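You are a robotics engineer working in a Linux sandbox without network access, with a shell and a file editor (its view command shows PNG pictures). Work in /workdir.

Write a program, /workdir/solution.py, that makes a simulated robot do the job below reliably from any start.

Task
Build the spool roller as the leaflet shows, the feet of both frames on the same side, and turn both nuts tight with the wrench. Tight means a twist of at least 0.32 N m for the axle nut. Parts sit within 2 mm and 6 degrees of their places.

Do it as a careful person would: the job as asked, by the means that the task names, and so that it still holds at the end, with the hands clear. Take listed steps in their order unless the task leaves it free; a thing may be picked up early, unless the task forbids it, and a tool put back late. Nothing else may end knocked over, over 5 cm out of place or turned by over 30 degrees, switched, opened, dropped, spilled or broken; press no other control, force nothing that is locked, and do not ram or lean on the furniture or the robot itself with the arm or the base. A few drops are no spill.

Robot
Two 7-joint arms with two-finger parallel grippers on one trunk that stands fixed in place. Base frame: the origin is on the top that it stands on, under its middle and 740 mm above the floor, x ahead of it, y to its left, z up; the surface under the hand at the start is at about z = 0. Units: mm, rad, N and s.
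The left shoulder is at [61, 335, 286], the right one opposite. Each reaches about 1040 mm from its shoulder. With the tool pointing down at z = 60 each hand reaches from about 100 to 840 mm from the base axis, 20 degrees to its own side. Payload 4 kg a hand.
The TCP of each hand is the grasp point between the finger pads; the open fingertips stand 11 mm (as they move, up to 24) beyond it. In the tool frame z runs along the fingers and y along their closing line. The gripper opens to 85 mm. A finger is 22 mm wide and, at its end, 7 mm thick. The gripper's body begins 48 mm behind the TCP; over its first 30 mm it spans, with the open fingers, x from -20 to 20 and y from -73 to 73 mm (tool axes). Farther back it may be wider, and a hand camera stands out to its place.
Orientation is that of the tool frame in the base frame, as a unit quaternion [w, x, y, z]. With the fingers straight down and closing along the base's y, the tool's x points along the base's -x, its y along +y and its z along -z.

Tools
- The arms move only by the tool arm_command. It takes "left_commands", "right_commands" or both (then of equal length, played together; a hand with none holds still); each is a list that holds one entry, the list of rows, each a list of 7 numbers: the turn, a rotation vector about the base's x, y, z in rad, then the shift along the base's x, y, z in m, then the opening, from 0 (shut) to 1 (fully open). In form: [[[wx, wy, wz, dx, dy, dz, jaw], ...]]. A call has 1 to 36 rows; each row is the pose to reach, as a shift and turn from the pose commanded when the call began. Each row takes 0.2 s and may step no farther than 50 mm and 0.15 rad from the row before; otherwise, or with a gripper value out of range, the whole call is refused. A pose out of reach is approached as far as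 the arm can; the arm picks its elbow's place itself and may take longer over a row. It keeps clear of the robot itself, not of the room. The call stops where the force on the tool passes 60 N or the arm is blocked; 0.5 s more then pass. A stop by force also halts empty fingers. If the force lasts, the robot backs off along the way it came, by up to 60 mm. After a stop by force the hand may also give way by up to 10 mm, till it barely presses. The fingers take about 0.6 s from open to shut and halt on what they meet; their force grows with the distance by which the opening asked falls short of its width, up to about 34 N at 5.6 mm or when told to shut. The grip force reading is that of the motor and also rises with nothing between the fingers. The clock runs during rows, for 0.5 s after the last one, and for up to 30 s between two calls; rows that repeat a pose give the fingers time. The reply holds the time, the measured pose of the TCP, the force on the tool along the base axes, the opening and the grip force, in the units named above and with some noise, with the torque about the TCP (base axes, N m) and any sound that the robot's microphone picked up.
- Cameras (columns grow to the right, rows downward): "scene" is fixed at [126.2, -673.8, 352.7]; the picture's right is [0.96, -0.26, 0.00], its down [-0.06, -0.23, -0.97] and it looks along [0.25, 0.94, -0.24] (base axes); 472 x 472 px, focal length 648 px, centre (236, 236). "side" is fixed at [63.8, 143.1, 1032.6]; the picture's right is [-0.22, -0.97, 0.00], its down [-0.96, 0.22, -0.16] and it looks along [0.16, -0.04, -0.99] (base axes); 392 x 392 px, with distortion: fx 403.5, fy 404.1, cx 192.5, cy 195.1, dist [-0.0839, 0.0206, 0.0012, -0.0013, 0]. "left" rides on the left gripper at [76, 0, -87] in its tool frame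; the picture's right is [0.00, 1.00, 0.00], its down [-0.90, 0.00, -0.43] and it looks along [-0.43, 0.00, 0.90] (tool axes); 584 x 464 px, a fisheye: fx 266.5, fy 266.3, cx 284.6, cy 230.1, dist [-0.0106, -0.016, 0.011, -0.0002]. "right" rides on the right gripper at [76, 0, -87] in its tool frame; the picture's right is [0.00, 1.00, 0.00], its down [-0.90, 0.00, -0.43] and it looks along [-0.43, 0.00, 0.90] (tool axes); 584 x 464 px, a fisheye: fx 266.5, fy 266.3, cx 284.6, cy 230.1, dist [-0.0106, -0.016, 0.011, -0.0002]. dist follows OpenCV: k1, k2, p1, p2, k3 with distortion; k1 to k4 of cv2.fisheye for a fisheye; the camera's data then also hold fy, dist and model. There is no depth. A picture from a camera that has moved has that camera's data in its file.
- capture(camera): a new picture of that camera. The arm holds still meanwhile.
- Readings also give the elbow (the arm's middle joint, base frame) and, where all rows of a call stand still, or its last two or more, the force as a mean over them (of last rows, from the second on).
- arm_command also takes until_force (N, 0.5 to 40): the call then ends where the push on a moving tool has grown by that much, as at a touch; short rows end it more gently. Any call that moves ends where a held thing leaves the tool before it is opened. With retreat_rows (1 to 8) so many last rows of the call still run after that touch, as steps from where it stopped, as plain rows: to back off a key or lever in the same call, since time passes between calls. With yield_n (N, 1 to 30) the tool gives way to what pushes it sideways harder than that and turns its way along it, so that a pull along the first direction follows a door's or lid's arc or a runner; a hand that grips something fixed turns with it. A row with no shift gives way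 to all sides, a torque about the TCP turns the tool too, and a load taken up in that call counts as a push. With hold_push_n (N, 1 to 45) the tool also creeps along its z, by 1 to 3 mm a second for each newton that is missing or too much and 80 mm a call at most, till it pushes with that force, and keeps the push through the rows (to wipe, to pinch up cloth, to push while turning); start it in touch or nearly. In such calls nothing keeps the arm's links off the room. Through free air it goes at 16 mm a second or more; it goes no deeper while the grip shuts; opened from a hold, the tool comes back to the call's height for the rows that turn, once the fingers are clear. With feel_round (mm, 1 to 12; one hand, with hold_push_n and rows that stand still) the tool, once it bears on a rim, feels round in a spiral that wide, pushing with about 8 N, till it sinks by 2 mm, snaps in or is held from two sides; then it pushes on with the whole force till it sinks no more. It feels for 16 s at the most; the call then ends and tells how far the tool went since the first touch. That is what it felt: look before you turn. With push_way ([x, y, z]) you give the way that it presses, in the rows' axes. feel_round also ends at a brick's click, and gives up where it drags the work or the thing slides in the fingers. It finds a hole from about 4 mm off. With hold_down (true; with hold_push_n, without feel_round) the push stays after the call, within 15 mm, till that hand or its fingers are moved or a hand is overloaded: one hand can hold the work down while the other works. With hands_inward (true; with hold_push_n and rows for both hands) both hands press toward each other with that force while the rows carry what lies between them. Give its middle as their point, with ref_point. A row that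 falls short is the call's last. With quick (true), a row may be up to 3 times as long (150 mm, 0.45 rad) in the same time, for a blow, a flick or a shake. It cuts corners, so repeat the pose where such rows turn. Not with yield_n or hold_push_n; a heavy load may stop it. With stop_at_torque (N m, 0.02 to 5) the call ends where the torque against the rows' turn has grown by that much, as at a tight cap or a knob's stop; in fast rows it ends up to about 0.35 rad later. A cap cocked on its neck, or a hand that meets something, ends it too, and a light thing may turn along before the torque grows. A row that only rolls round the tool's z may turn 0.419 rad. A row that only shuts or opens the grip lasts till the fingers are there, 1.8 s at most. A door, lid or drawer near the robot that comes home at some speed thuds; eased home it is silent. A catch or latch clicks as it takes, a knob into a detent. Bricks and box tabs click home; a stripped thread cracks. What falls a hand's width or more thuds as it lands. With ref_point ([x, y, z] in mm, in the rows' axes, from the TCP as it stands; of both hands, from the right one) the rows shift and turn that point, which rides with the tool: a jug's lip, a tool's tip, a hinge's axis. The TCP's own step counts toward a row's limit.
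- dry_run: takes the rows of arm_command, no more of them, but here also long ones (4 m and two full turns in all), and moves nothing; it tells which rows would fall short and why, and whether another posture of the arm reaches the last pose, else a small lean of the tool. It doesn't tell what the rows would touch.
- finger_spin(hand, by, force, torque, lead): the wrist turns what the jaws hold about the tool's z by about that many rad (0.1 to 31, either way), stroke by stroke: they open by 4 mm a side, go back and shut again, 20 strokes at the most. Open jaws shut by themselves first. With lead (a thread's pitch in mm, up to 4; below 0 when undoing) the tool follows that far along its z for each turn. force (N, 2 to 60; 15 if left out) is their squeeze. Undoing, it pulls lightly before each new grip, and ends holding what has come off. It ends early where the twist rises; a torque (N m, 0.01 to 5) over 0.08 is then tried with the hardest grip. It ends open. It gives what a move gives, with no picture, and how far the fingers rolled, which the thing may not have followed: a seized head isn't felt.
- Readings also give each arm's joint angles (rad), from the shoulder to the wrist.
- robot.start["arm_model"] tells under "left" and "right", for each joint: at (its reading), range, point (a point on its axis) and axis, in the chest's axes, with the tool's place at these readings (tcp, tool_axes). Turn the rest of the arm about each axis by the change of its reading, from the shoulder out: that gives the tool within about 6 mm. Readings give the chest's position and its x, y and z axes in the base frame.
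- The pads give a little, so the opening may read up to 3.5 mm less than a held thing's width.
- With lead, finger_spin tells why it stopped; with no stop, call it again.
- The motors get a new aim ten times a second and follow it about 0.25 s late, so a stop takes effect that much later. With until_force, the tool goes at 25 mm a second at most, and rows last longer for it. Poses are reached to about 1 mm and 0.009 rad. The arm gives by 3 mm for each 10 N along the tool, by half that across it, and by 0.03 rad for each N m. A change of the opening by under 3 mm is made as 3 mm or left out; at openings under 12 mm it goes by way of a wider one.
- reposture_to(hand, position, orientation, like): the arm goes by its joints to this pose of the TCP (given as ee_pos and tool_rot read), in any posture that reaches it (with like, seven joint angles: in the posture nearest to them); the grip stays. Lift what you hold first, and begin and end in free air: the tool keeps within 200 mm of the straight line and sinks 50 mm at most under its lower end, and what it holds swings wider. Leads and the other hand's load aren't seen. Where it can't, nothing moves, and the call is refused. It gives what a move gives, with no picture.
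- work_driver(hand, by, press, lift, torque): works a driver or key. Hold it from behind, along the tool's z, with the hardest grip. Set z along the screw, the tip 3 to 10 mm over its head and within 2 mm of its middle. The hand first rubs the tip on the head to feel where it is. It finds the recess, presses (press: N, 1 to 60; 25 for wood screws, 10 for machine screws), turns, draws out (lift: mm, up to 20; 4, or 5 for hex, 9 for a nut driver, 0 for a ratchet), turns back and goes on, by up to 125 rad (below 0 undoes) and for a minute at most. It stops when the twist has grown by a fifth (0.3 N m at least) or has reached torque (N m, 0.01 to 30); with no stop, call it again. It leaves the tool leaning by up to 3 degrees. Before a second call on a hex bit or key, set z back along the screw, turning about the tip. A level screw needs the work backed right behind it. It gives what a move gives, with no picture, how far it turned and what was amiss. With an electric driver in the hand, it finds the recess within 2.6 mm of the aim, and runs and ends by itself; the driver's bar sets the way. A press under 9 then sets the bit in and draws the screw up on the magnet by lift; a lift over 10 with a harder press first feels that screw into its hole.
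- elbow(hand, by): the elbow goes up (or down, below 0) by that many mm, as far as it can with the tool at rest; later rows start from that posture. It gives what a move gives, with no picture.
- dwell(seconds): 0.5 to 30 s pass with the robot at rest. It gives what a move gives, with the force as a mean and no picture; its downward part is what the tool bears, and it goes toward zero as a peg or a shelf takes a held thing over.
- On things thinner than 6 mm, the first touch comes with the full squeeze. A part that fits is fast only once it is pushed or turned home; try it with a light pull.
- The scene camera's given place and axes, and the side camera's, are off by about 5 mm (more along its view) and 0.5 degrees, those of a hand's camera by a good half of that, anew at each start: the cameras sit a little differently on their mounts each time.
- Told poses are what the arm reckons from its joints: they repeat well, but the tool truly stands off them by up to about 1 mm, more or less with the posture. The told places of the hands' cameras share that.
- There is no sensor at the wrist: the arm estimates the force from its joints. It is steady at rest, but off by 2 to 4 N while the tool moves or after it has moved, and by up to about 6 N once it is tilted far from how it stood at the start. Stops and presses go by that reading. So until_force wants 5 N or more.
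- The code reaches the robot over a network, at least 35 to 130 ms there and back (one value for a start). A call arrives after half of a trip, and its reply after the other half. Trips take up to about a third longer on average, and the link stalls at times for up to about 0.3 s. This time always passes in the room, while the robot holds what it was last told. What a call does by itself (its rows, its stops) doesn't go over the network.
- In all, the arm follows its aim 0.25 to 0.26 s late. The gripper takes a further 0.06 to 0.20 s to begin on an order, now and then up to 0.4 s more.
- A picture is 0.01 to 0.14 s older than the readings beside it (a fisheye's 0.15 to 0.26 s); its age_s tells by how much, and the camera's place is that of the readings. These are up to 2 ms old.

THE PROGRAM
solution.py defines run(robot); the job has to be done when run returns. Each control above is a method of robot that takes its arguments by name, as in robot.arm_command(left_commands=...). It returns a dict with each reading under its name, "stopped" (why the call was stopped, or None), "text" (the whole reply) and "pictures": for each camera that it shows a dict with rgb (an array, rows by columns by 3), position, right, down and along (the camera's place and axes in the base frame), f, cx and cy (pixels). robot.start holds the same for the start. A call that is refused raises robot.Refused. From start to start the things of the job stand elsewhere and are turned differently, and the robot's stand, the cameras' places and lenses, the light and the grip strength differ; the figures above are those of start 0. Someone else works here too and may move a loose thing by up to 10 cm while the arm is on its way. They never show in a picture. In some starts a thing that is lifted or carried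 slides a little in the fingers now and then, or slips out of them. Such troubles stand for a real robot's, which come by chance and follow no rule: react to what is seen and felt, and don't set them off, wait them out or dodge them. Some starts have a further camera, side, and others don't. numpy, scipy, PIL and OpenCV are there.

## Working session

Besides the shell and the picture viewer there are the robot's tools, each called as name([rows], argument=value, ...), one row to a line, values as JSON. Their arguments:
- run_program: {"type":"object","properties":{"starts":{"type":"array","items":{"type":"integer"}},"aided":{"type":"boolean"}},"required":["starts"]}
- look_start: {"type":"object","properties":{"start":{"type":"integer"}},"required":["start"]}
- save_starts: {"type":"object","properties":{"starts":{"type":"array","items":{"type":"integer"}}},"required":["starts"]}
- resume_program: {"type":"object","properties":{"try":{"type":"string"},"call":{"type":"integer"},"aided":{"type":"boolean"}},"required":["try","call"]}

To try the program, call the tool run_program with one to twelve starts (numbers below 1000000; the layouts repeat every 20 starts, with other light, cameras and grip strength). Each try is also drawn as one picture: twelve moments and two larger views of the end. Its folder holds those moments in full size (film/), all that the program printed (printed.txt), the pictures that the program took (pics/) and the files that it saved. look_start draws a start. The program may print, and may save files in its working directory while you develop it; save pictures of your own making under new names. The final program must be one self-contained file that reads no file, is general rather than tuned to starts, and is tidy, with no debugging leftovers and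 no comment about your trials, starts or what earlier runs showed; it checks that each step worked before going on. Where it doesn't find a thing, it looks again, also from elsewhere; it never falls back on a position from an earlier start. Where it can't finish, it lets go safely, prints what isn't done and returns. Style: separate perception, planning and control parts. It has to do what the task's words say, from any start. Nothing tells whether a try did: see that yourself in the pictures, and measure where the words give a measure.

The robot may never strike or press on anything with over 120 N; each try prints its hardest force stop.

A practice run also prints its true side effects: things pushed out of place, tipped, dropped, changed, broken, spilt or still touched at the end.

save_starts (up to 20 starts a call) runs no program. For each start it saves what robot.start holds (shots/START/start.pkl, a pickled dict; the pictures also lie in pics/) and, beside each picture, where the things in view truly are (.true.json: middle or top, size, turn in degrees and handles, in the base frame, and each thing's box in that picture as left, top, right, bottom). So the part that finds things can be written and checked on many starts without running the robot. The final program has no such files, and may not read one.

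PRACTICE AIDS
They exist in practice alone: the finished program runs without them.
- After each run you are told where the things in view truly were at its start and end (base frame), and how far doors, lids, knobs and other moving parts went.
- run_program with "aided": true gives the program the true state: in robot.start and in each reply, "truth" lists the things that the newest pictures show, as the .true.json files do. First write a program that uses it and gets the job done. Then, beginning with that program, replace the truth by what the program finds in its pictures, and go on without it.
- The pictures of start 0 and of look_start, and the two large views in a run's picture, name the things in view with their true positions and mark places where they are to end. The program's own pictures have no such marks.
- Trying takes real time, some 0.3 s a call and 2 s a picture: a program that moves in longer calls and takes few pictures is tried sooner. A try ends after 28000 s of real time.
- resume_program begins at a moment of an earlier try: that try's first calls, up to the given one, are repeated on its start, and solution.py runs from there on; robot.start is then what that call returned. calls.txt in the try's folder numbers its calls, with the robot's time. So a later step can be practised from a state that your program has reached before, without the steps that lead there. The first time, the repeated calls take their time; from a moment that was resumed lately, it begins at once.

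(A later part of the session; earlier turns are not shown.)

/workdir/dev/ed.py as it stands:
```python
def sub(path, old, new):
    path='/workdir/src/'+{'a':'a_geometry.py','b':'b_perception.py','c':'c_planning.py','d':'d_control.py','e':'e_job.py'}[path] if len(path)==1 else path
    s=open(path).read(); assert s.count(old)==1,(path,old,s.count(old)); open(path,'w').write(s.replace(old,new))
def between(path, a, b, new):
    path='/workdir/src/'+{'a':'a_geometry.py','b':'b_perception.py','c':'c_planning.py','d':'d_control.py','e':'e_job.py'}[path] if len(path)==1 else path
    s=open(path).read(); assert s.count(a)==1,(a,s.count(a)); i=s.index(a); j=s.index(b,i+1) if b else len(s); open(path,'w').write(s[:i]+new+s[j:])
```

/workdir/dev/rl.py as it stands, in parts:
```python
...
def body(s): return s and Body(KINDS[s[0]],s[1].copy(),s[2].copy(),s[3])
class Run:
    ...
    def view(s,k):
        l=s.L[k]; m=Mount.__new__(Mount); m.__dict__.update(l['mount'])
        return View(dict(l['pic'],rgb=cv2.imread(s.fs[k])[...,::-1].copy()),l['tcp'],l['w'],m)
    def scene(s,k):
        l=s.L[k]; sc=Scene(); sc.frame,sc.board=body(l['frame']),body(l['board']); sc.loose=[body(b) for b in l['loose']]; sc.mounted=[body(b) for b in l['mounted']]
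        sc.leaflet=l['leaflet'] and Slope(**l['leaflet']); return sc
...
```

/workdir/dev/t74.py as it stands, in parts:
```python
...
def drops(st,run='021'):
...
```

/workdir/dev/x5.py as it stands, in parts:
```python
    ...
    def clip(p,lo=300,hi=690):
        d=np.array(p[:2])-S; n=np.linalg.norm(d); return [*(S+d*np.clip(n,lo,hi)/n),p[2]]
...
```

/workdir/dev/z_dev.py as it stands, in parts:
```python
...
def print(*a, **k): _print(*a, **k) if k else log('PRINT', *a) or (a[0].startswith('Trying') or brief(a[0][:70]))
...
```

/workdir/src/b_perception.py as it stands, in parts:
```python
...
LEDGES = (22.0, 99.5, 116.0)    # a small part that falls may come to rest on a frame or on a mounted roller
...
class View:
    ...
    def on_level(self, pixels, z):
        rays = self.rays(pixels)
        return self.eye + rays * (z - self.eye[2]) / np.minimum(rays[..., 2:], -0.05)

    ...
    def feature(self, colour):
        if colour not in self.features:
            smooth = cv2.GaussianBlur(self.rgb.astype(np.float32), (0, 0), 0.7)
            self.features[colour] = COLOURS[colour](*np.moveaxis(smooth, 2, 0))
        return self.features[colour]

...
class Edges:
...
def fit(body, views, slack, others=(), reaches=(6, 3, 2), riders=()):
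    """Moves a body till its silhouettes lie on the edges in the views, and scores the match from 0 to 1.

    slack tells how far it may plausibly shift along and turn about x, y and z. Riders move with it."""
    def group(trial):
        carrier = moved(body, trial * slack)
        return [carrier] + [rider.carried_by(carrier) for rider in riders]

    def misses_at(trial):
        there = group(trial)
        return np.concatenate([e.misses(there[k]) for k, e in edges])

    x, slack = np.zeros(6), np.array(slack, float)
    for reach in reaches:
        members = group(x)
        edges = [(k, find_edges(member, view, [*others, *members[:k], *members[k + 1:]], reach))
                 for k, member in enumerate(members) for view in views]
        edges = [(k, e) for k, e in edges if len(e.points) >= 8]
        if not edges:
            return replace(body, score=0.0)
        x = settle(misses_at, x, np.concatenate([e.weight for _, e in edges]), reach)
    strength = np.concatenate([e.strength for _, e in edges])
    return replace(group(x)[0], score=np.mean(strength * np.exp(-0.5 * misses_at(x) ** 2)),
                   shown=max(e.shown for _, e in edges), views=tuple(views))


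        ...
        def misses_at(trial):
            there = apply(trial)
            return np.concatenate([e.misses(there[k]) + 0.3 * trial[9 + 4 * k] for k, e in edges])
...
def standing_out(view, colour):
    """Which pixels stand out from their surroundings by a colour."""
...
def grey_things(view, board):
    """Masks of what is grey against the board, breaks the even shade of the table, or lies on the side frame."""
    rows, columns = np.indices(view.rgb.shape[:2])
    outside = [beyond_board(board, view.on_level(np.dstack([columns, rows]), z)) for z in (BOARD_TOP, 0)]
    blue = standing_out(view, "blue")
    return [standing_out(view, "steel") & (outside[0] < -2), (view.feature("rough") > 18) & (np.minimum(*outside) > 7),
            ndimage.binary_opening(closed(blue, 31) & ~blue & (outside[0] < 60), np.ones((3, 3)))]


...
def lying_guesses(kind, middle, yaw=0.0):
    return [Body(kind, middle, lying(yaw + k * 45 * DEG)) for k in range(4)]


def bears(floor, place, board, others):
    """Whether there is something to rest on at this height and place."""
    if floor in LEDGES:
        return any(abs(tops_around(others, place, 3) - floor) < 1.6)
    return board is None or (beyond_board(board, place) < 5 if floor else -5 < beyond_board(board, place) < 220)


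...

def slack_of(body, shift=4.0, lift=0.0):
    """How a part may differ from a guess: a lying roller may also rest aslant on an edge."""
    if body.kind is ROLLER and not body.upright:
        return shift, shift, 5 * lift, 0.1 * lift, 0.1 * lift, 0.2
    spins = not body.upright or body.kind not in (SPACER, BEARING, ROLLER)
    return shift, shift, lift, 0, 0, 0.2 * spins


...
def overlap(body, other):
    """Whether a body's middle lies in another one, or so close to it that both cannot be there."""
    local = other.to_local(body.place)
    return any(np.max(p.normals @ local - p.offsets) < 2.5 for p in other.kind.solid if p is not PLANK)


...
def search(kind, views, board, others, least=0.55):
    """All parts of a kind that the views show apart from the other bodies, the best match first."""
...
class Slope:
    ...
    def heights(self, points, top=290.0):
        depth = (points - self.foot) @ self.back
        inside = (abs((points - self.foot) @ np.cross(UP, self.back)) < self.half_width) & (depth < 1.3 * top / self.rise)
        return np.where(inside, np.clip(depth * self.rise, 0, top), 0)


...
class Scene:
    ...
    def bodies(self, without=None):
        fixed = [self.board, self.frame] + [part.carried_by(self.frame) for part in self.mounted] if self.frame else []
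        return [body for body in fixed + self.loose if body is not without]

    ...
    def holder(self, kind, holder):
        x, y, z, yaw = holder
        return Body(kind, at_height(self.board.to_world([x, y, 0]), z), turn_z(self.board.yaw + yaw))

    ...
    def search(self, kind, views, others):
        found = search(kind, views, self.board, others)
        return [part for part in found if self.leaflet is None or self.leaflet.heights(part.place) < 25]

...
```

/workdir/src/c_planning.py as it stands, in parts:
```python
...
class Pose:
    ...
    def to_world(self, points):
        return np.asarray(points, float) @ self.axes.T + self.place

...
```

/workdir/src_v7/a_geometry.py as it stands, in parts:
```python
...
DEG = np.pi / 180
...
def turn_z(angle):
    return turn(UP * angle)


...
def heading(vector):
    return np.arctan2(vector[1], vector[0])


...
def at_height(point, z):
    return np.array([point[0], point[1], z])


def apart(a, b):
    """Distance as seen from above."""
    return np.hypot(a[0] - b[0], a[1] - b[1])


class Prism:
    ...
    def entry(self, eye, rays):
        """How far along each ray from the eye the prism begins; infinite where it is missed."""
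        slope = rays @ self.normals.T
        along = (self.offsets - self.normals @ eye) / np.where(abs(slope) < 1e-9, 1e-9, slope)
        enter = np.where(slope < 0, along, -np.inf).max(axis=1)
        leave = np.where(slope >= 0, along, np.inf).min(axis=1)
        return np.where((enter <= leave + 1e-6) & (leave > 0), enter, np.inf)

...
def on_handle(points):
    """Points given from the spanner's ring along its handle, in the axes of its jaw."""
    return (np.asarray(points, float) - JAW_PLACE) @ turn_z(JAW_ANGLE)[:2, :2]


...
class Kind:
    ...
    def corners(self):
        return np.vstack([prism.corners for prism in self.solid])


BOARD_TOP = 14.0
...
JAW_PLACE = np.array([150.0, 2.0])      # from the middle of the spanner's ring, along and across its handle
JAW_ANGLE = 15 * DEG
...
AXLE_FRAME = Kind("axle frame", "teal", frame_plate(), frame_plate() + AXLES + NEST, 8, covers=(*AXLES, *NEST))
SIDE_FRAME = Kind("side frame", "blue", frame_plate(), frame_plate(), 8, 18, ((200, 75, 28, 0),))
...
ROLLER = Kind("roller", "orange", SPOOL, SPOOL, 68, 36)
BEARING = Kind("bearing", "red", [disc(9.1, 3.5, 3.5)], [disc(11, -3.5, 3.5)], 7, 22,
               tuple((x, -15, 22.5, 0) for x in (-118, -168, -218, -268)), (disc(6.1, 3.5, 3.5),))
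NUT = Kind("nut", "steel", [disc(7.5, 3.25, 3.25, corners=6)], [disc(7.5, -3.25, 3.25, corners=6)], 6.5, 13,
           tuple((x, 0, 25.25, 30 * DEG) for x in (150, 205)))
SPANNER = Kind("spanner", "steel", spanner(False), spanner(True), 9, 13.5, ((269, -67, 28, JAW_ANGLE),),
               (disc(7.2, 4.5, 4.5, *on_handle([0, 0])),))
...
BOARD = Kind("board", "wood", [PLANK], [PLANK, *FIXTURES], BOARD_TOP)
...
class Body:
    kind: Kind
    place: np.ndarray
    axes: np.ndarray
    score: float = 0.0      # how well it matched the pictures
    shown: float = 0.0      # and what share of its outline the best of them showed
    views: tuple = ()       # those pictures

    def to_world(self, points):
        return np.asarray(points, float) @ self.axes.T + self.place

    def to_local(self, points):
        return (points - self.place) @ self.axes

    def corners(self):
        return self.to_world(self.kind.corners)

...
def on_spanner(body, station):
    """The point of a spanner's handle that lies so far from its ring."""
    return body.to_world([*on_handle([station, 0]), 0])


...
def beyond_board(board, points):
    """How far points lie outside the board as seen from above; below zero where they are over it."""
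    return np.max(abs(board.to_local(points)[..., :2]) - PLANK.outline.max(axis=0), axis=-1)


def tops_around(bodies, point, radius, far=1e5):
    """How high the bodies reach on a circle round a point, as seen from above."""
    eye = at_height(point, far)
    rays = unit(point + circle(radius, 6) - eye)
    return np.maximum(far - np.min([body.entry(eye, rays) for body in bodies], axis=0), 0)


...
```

```bash
cd /workdir/dev; python3 - <<'E'
from ed import *
sub('a','''        slope = rays @ self.normals.T
        along = (self.offsets - self.normals @ eye) / np.where(abs(slope) < 1e-9, 1e-9, slope)
''','''        slope = rays @ self.normals.T
        slope = np.where(abs(slope) < 1e-12, 1e-12, slope)
        along = (self.offsets - self.normals @ eye) / slope
''')
sub('a','''    views: tuple = ()       # those pictures
''','''    views: tuple = ()       # those pictures
    stray: bool = False     # it has fallen, and may lean on something
''')
sub('b','''    strength = np.concatenate([e.strength for _, e in edges])
    return replace(group(x)[0], score=np.mean(strength * np.exp(-0.5 * misses_at(x) ** 2)),''','''    strength, misses = np.concatenate([e.strength for _, e in edges]), misses_at(x)
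    glare = np.clip(np.median(misses), -1, 0) * (body.kind is NUT)      # a bright nut looks larger
    return replace(group(x)[0], score=np.mean(strength * np.exp(-0.5 * (misses - glare) ** 2)),''')
sub('b','''    blue = standing_out(view, "blue")
    return [standing_out(view, "steel") & (outside[0] < -2), (view.feature("rough") > 18) & (np.minimum(*outside) > 7),
''','''    blue = standing_out(view, "blue")
    frames = ndimage.binary_dilation(ndimage.binary_opening(blue | standing_out(view, "teal"), iterations=2), iterations=2)
    return [standing_out(view, "steel") & ~frames & (outside[0] < -2), (view.feature("rough") > 18) & (np.minimum(*outside) > 7),
''')
between('b','def bears(floor','def slack_of','''def bears(floor, place, board, others, spread=3):
    """Whether there is something to rest on at this height, under a place or so far round it."""
    if floor in LEDGES:
        broad = [body for body in others if body.kind in (BOARD, AXLE_FRAME, SIDE_FRAME, ROLLER)]
        return any(abs(tops_around(broad, place, spread) - floor) < 1.6)
    return board is None or (beyond_board(board, place) < spread + 2 if floor else -5 < beyond_board(board, place) < 220)


def guesses(kind, view, pixels, board, others):
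    """The poses in which a part of this kind, resting on the board, the table or a ledge, could make this patch."""
    length = np.ptp(kind.corners[:, 0])
    face = np.mean([(prism.low + prism.high) / 2 for prism in kind.seen])
    floors = (BOARD_TOP, 0.0, *(() if kind is ROLLER else LEDGES)) if board else (BOARD_TOP,)
    for floor, fallen in itertools.product(floors, (False, True) if length < 100 else (False,)):
        z = floor + (kind.width if fallen else kind.height) / 2
        points = view.on_level(pixels, z + (kind.width / 2 * (kind is NUT) if fallen else face))
        middle = at_height(points.mean(axis=0), z)
        if not bears(floor, middle, board, others, 3 if length < 100 else 18) or (fallen and kind is NUT and floor in LEDGES):
            continue
        long = np.linalg.eigh(np.cov(points[:, :2].T))[1][:, 1]
        along, yaw = (points - middle)[:, :2] @ long, heading(long)
        if not (0.7 if length > 100 else 0.25) < np.ptp(along) / np.hypot(length, kind.height) < 1.6:
            continue
        if fallen:      # of a bearing on edge, the face toward the eye shows
            yield from lying_guesses(kind, middle, heading(view.eye - middle) - 67 * DEG if kind is BEARING else yaw)
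        elif kind is SPANNER:
            for end, side in itertools.product((1, -1), (1, -1)):       # turned over, it is mirrored
                axes = turn_z(heading(end * long)) @ np.diag([1, side, 1])
                for jaw in np.r_[max(end * along) - [-8, 1, 10, 19], min(end * along) + JAW_PLACE[0] + [10, 20]]:
                    yield Body(kind, middle + axes @ [jaw, JAW_PLACE[1], 0], axes @ turn_z(JAW_ANGLE))
        elif kind in (AXLE_FRAME, SIDE_FRAME):
            yield from (Body(kind, middle + turn_z(a) @ [0, 8, 0], turn_z(a)) for a in (yaw, yaw + np.pi))
        else:
            yield from (Body(kind, middle, turn_z(a * DEG)) for a in ((0, 20, 40) if kind is NUT else (0,)))


''')
sub('b','''    local = other.to_local(body.place)
''','''    local = other.to_local(on_spanner(body, 80) if body.kind is SPANNER else body.place)
''')
E
cat > t76.py <<'E'
from t74 import *
import time
K={'bear':BEARING,'nut':NUT,'side':SIDE_FRAME,'span':SPANNER,'roll':ROLLER}
def mid(b): return b.to_world([*on_handle([76.5, 0]), 0] if b.kind is SPANNER else [0, -9 if b.kind is SIDE_FRAME else 0, 0])
kinds=sys.argv[1].split(','); least=float(sys.argv[2]); only=len(sys.argv)<4
for st in range(188,200):
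    R,D=drops(st)
    for d in D:
        if d['kind'] not in kinds or (only and not d['bad']) or not d['true']: continue
        p=np.array(d['true']['centre']); out=[]; t0=time.time()
        for k in [k for k in d['ks'] if k in d['seen']][:5]:
            v=R.view(k); sc=R.scene(k); kind=K[d['kind']]
            sc.loose=[b for b in sc.loose if not(b.kind is kind and (kind in(SPANNER,SIDE_FRAME) or all(apart(b.place,sc.holder(kind,h).place)>3 for h in kind.holders)))]
            f=[b for b in search(kind,[v],sc.board,sc.bodies(),least) if sc.leaflet is None or sc.leaflet.heights(b.place)<25]
            out.append('%d:'%k+','.join(('' if apart(mid(b),p)<12 else 'X')+'%.2f'%b.score+('/%.0f,%+.0f'%(apart(mid(b),p),mid(b)[2]-p[2]) if apart(mid(b),p)<12 else '')+('' if b.upright else 'e') for b in f[:3]))
        print(st,d['kind'],np.round(sc.board.to_local(p)+[0,0,7]).astype(int),'t%d'%d['true']['tilt'],'  '.join(out),'%.1fs'%((time.time()-t0)/max(len(out),1)),flush=True)
E
python3 t76.py span,side 0.3 & python3 t76.py bear,nut 0.3 > /tmp/o2; wait; cat /tmp/o2
```

```text
188 side [205 119  14] t154 12:0.58/4,-10  13:0.59/4,-10  14:0.58/4,-10 0.2s
189 side [-17  48  18] t180 55:0.93/1,+0  56:0.89/1,+1  57:0.89/1,+0  58:0.89/1,+0  59:0.90/1,+0 0.1s
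189 span [138 -33  25] t6 62:0.62/3,-6  63:0.57/3,-6  64:0.64/5,-6  65:0.57/2,-6  69:0.59/8,-6 1.2s
190 side [17 36 23] t176 12:0.78/2,-5  13:0.74/3,-5  14:0.68/4,+3  15:0.82/6,-5 0.2s
190 span [119 -19  22] t2 25:0.71/2,-4  26:0.77/1,-4  29:0.74/3,-4  30:0.54/4,-4  31: 1.5s
191 side [105  16  26] t169 45:0.61/2,-8  46:0.53/1,-8  47: 0.1s
191 span [ 99 -63  17] t0 59:0.56/2,+2  60:0.55/2,+1  61:X0.58  62:X0.55 1.0s
191 span [131 -19  21] t18 63:0.77/2,-2  64:0.68/1,-2  68:0.69/2,-3  69:  70:0.54/2,-3 1.1s
192 span [127 -12  18] t179 25:0.76/1,+0  26:0.67/1,+1  29:0.83/2,+1  30:0.54/2,+1  31: 1.4s
194 side [200 124  12] t158 12:0.57/2,+6  13:0.60/6,-8  14:0.60/6,-8  15:0.59/7,-8 0.2s
194 span [122 -18  22] t3 25:  26:0.62/1,-4  30:0.66/2,-4  31:  32: 1.2s
195 span [177 -53  27] t7 47:  48:  51:  52:0.52/3,-9  54: 0.8s
196 side [50 29 24] t6 14:0.88/1,+2  15:0.76/1,+2  16:  17:0.74/1,+2 0.2s
196 span [131  26  24] t6 27:0.56/2,-5  28:  31:0.58/2,-5  32:  33: 1.4s
198 side [32 -2 26] t0 14:  15:0.94/2,+0  16:  17:  18:X0.44 0.1s
199 span [144 -12  22] t20 46:0.58/3,-4  47:0.60/4,-4  51:0.61/1,-3  52:  53: 1.2s
188 nut [-39  32  17] t180 43:0.99/0,+0  44:0.98/0,+0,X0.60e  45:X0.46e 0.5s
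189 bear [ 33 116  11] t60 16:  17:  18:  19:  20:X0.65e,0.36/4,+0e 0.4s
189 nut [115  66  17] t180 38:0.98/1,+0  39:0.89/1,+0  40:0.93/1,+0 0.8s
189 nut [115  66  17] t180 41:0.98/1,+0  42:0.90/0,+0  43:0.98/1,+0  44:  45:0.98/1,+0 0.8s
190 bear [20  7 25] t7 38:  39:  40:  41:0.66/1,+1  42:0.90/12,+0e 0.5s
190 nut [-16 -29  21] t38 54:X0.77e,X0.57,X0.50e  55:X0.45e,X0.42e  56:X0.55,X0.48  57:  58: 0.7s
190 nut [-16 -29  21] t38 59:0.82/3,-0e,X0.64e,X0.59e  60:X0.61,0.61/2,-0e  61:  62:0.48/9,+4,X0.45e  63:0.62/4,-0e,X0.60,X0.60 0.8s
191 bear [30 61 18] t0 18:0.89/1,-0  19:0.96/0,-1  20:0.88/0,-0  21:0.85/0,-0  22:0.80/0,-0 0.4s
192 nut [136   3  17] t0 47:0.94/1,+0  48:X0.65e,X0.55  49:0.94/1,+0  50:0.53/8,+3e  51:0.96/1,+0 0.5s
193 bear [-116  -15   24] t22 12:  13:0.52/5,+1e  14:  15:  16: 0.3s
193 nut [24 26 17] t0 32:X0.59  33:0.97/1,+0  34:0.99/0,+0,X0.63,X0.52e  35:0.98/1,+0  36:X0.95 0.5s
193 nut [-72  21  17] t0 40:X0.58,X0.41e  41:X0.51  42:X0.63,X0.50e  43:  44:0.98/1,+0 0.5s
194 bear [-118  -16   23] t0 39:  40:  41:  42:  43: 0.4s
194 nut [-5  4 25] t0 89:  90:  91:X0.66e,X0.49e,X0.44e  92:X0.62e,X0.60e,X0.59e  93:X0.56e,X0.55e 0.6s
195 nut [-52 -13  25] t0 24:  25:  26:  27:X0.46  28: 0.5s
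196 bear [36  5 35] t175 43:0.80/2,-9  44:  45:0.81/2,-9  46:0.84/6,-9  47:0.80/2,-9 0.6s
196 nut [229 252   7] t90 54:X0.57,X0.44  55:X0.59  56:X0.59 0.6s
197 bear [19 20 21] t24 12:0.79/2,-4  13:0.84/2,-4  14:0.94/4,+4e  15:0.64/3,-4,X0.62 0.4s
197 bear [42  3 33] t90 20:X0.64e  21:X0.58e  22:  23:  24:X0.65e,X0.59e,X0.58e 0.4s
197 nut [157  -8  21] t131 34:X0.35e  35:  36:  37:  38: 0.7s
197 nut [157  -8  21] t131 51:X0.95  52:X0.99  53:X0.98  54:X0.98  55: 0.7s
198 bear [57 85 18] t0 45:0.84/2,-0  46:0.95/1,-1  47:0.84/2,-0  48:0.74/2,-0  49:0.77/2,-0 0.6s
198 nut [179 -56  21] t90 59:0.94/2,-0e  60:0.94/2,-0e,X0.46  61:0.95/2,-0e 0.5s
```

```bash
cd /workdir; ls; wc -l src/*; cat build.sh; cat src/a_geometry.py
```

```text
__pycache__
build.sh
dev
pics
runs
shots
solution.py
src
src_v1
src_v2
src_v3
src_v3b
src_v4
src_v5
src_v6
src_v7
start0
summ.py
   291 src/a_geometry.py
   637 src/b_perception.py
   496 src/c_planning.py
   155 src/d_control.py
   623 src/e_job.py
  2202 total
#!/bin/bash
# ./build.sh [extra files...]  -> solution.py
cd /workdir
python3 - "$@" <<'P'
import glob,sys
parts=[open(f).read().strip('\n') for f in sorted(glob.glob('src/[a-e]_*.py'))+sys.argv[1:]]
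open('solution.py','w').write('\n\n\n'.join(parts)+'\n')
P
python3 -m py_compile solution.py && wc -l solution.py
"""Builds the spool roller from its kit and tightens both nuts with the spanner.

Lengths are in mm, angles in rad, forces in N; poses are in the robot's base frame.
The parts of this file: geometry and the kit, perception, planning, control, the job.
"""
import contextlib
import itertools
from dataclasses import dataclass, field, replace
from functools import cached_property, lru_cache

import cv2
import numpy as np
from scipy import ndimage
from scipy.spatial.transform import Rotation

# ======================================================================================
# Geometry and the kit
# ======================================================================================

UP = np.array([0.0, 0.0, 1.0])
DEG = np.pi / 180


class Trouble(Exception):
    """A step did not work."""


class NoRoom(Trouble):
    """No pose is both in reach and clear for what is to be done at a place."""

    def __init__(self, what, place):
        super().__init__(f"found no way to {what}")
        self.place = place


def turn(vector):
    return Rotation.from_rotvec(np.asarray(vector, float)).as_matrix()


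def turn_vector(matrix):
    return Rotation.from_matrix(matrix).as_rotvec()


def turn_z(angle):
    return turn(UP * angle)


def turn_y(angle):
    return turn([0, angle, 0])


def lying(yaw):
    """The axes of a part that has fallen over: its bore points along this yaw, and its y is up."""
    return turn_z(yaw) @ np.roll(np.eye(3), 1, axis=0)


def unit(vectors):
    return vectors / np.maximum(np.linalg.norm(vectors, axis=-1, keepdims=True), 1e-9)


def heading(vector):
    return np.arctan2(vector[1], vector[0])


def way(angle):
    return np.array([np.cos(angle), np.sin(angle), 0.0])


def wrap(angle, period=2 * np.pi):
    return (angle + period / 2) % period - period / 2


def at_height(point, z):
    return np.array([point[0], point[1], z])


def apart(a, b):
    """Distance as seen from above."""
    return np.hypot(a[0] - b[0], a[1] - b[1])


class Prism:
    """A convex outline (counter-clockwise, in its body's xy plane) drawn out along z."""

    def __init__(self, outline, low, high):
        self.outline, self.low, self.high = np.array(outline, float), low, high
        count = len(self.outline)
        edges = np.roll(self.outline, -1, axis=0) - self.outline
        sides = unit(np.c_[edges[:, 1], -edges[:, 0], np.zeros(count)])
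        self.normals = np.vstack([sides, UP, -UP])
        self.offsets = np.r_[np.sum(sides[:, :2] * self.outline, axis=1), high, -low]
        self.corners = np.vstack([np.c_[self.outline, np.full(count, z)] for z in (low, high)])

    def entry(self, eye, rays):
        """How far along each ray from the eye the prism begins; infinite where it is missed."""
        slope = rays @ self.normals.T
        slope = np.where(abs(slope) < 1e-12, 1e-12, slope)
        along = (self.offsets - self.normals @ eye) / slope
        enter = np.where(slope < 0, along, -np.inf).max(axis=1)
        leave = np.where(slope >= 0, along, np.inf).min(axis=1)
        return np.where((enter <= leave + 1e-6) & (leave > 0), enter, np.inf)

    def contour(self, eye, step):
        """Points of the silhouette seen from the eye: their tangents, their outward directions,
        and how wide the side face looks that lies between each of them and the nearer end face."""
        count = len(self.outline)
        facing = self.normals @ eye > self.offsets
        sides, here = facing[:count], np.arange(count)
        ahead = (here + 1) % count
        pairs = np.vstack([np.c_[here, ahead][sides != facing[count + 1]],
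                           np.c_[here, ahead][sides != facing[count]] + count,
                           np.c_[here, here + count][sides != np.roll(sides, 1)]])
        starts, spans = self.corners[pairs[:, 0]], np.diff(self.corners[pairs], axis=1)[:, 0]
        shares = np.ceil(np.linalg.norm(spans, axis=1) / step).astype(int)
        edge = np.repeat(np.arange(len(pairs)), shares)
        part = (np.arange(len(edge)) - np.repeat(np.cumsum(shares) - shares, shares) + 0.5) / shares[edge]
        points, tangents = starts[edge] + part[:, None] * spans[edge], unit(spans[edge])
        outward = unit(np.cross(tangents, points - eye))
        outward *= np.sign(np.sum(outward * (points - self.corners.mean(axis=0)), axis=1))[:, None]
        farther = facing[count] & (points[:, 2] == self.low) | facing[count + 1] & (points[:, 2] == self.high)
        return points, tangents, outward, farther * (self.high - self.low) * abs(outward[:, 2])


def circle(radius, count):
    angles = np.arange(count) * 2 * np.pi / count
    return radius * np.c_[np.cos(angles), np.sin(angles), np.zeros(count)]


def disc(radius, low, high, x=0.0, y=0.0, corners=24):
    return Prism(circle(radius, corners)[:, :2] + [x, y], low, high)


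def box(x, y, z):
    return Prism([(x[0], y[0]), (x[1], y[0]), (x[1], y[1]), (x[0], y[1])], *z)


def frame_plate():
    """Either frame: x runs through its two holes, and its feet point along -y."""
    foot = np.array([(48.0, -32), (72, -32), (64, -14), (36, -14)])
    return [box((36, 64), (-14, 14), (-4, 4)), box((-64, -36), (-14, 14), (-4, 4)),
            box((-36, 36), (-14, 4), (-4, 4)), Prism(foot, -4, 4), Prism(foot[::-1] * [-1, 1], -4, 4)]


def on_handle(points):
    """Points given from the spanner's ring along its handle, in the axes of its jaw."""
    return (np.asarray(points, float) - JAW_PLACE) @ turn_z(JAW_ANGLE)[:2, :2]


def spanner_head(thick):
    """The open jaw, or only its upper face: the origin lies where a nut sits in it, and x points out of it."""
    pieces = []
    for flat in np.array([90, 150, 210, 270]) * DEG:        # it lies behind four flats of the nut
        angles = flat + np.linspace(-1, 1, 11) * np.arccos((6.85 + 1.5 * np.cos(flat)) / 15)
        outline = 15 * np.c_[np.cos(angles), np.sin(angles)] - [1.5, 0]
        pieces.append(Prism(np.minimum(outline, [11.0, np.inf]), -2.5 if thick else 2.5, 2.5))
    return pieces


def spanner(thick):
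    stations = [(8, 5.8), (30, 5.2), (70, 5.6), (110, 6.8), (138, 9.4)]
    pieces = [(on_handle([(a, -p), (b, -q), (b, q), (a, p)]), 2) for (a, p), (b, q) in zip(stations, stations[1:])]
    pieces.append((on_handle(circle(10.4, 24)[:, :2]), 4.5))
    return [Prism(outline, -half if thick else half, half) for outline, half in pieces] + spanner_head(thick)


@dataclass(eq=False)
class Kind:
    name: str
    colour: str             # the colour feature that sets it off
    seen: list              # the prisms that show this colour
    solid: list             # the prisms that take up room
    height: float = 0.0
    width: float = 0.0      # between the fingers
    holders: tuple = ()     # where the board has a peg or rest for it: x, y, height of its middle, yaw
    holes: tuple = ()       # rims in its upper face inside which the colour ends
    covers: tuple = ()      # those of its solid prisms that may hide the coloured ones

    @cached_property
    def corners(self):
        return np.vstack([prism.corners for prism in self.solid])


BOARD_TOP = 14.0
AXLE_TIP = 126.0
AXLE_X = (-50.0, 50.0)
THREAD_PITCH = 1.25
JAW_PLACE = np.array([150.0, 2.0])      # from the middle of the spanner's ring, along and across its handle
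JAW_ANGLE = 15 * DEG

AXLES = [disc(4, 4, 108, x, corners=12) for x in AXLE_X]
NEST = [box(x, y, (-4, 3)) for x, y in (((-31, 31), (4.3, 12)), ((-31, 31), (-22, -14.3)),
                                        ((64.3, 72), (-13, 10)), ((-72, -64.3), (-13, 10)))]
SPOOL = [disc(18, -34, -30), disc(15, -30, 30), disc(18, 30, 34)]
AXLE_FRAME = Kind("axle frame", "teal", frame_plate(), frame_plate() + AXLES + NEST, 8, covers=(*AXLES, *NEST))
SIDE_FRAME = Kind("side frame", "blue", frame_plate(), frame_plate(), 8, 18, ((200, 75, 28, 0),))
SPACER = Kind("spacer", "yellow", [disc(6.5, -4, 4)], [disc(6.5, -4, 4)], 8, 13,
              tuple((x, -74.5, 18, 0) for x in (-135.5, -180, -224.5, -269)))
ROLLER = Kind("roller", "orange", SPOOL, SPOOL, 68, 36)
BEARING = Kind("bearing", "red", [disc(9.1, 3.5, 3.5)], [disc(11, -3.5, 3.5)], 7, 22,
               tuple((x, -15, 22.5, 0) for x in (-118, -168, -218, -268)), (disc(6.1, 3.5, 3.5),))
NUT = Kind("nut", "steel", [disc(7.5, 3.25, 3.25, corners=6)], [disc(7.5, -3.25, 3.25, corners=6)], 6.5, 13,
           tuple((x, 0, 25.25, 30 * DEG) for x in (150, 205)))
SPANNER = Kind("spanner", "steel", spanner(False), spanner(True), 9, 13.5, ((269, -67, 28, JAW_ANGLE),),
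               (disc(7.2, 4.5, 4.5, *on_handle([0, 0])),))
PLANK = box((-300, 300), (-110, 110), (-7, 7))
FIXTURES = ([disc(3.5, 7, 18, x, y, 8) for x, y, *_ in BEARING.holders + NUT.holders]
            + [disc(3.5, 7, 15, x, y, 8) for x, y, *_ in SPACER.holders]
            + [box((x - 5, x + 5), (-81, -55), (7, 19)) for x in (160, 228)]
            + [box((x - 5, x + 5), (57, 83), (7, 17)) for x in (178, 222)])
BOARD = Kind("board", "wood", [PLANK], [PLANK, *FIXTURES], BOARD_TOP)

# The leaflet's steps: each kind of part with the height of its middle, and where along the frame it goes.
STEPS = [(SPACER, 26.0, AXLE_X), (BEARING, 33.5, AXLE_X), (ROLLER, 65.0, AXLE_X), (BEARING, 96.5, AXLE_X),
         (SPACER, 104.0, AXLE_X), (SIDE_FRAME, 112.0, (0.0,)), (NUT, 119.25, AXLE_X)]


@dataclass(eq=False)
class Body:
    kind: Kind
    place: np.ndarray
    axes: np.ndarray
    score: float = 0.0      # how well it matched the pictures
    shown: float = 0.0      # and what share of its outline the best of them showed
    views: tuple = ()       # those pictures
    stray: bool = False     # it has fallen, and may lean on something

    def to_world(self, points):
        return np.asarray(points, float) @ self.axes.T + self.place

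    def to_local(self, points):
        return (points - self.place) @ self.axes

    def corners(self):
        return self.to_world(self.kind.corners)

    def entry(self, eye, rays, prisms=None):
        eye, rays = self.to_local(eye), rays @ self.axes
        return np.min([prism.entry(eye, rays) for prism in prisms or self.kind.solid], axis=0)

    def within(self, carrier):
        """The same body in the axes of something that has a place and axes."""
        return replace(self, place=(self.place - carrier.place) @ carrier.axes, axes=carrier.axes.T @ self.axes)

    def carried_by(self, carrier):
        return replace(self, place=carrier.axes @ self.place + carrier.place, axes=carrier.axes @ self.axes)

    @property
    def upright(self):
        return abs(self.axes[2, 2]) > 0.9

    @property
    def yaw(self):
        return heading(self.axes[:, 0])


def on_spanner(body, station):
    """The point of a spanner's handle that lies so far from its ring."""
    return body.to_world([*on_handle([station, 0]), 0])


def handle_heading(body):
    return heading(on_spanner(body, 1) - on_spanner(body, 0))


def beyond_board(board, points):
    """How far points lie outside the board as seen from above; below zero where they are over it."""
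    return np.max(abs(board.to_local(points)[..., :2]) - PLANK.outline.max(axis=0), axis=-1)


def tops_around(bodies, point, radius, far=1e5):
    """How high the bodies reach on a circle round a point, as seen from above."""
    eye = at_height(point, far)
    rays = unit(point + circle(radius, 6) - eye)
    return np.maximum(far - np.min([body.entry(eye, rays) for body in bodies], axis=0), 0)


def finger_reach(width):
    """How far the fingertips stand beyond the TCP at this opening."""
    return np.sqrt(57.5 ** 2 - (width / 2 - 5.6) ** 2) - 33.1


def finger_boxes(width, wider=0.0):
    """Pads, finger backs and links from this opening to a wider one, as ranges along the tool's x, y and z."""
    tip, inner, outer = finger_reach(width), width / 2, max(width, wider) / 2
    one_side = [((-11, 11), (inner, outer + 7.5), (tip - 18, tip)),
                ((-12, 12), (inner, outer + 15), (tip - 38, tip - 18)),
                ((-19, 19), (inner, outer + 31), (tip - 60, tip - 38)),
                ((-20, 20), (0, max(outer + 31, 62)), (-100, min(tip - 60, -42)))]
    return [(x, side, z) for x, y, z in one_side for side in (y, (-y[1], -y[0]))]
```

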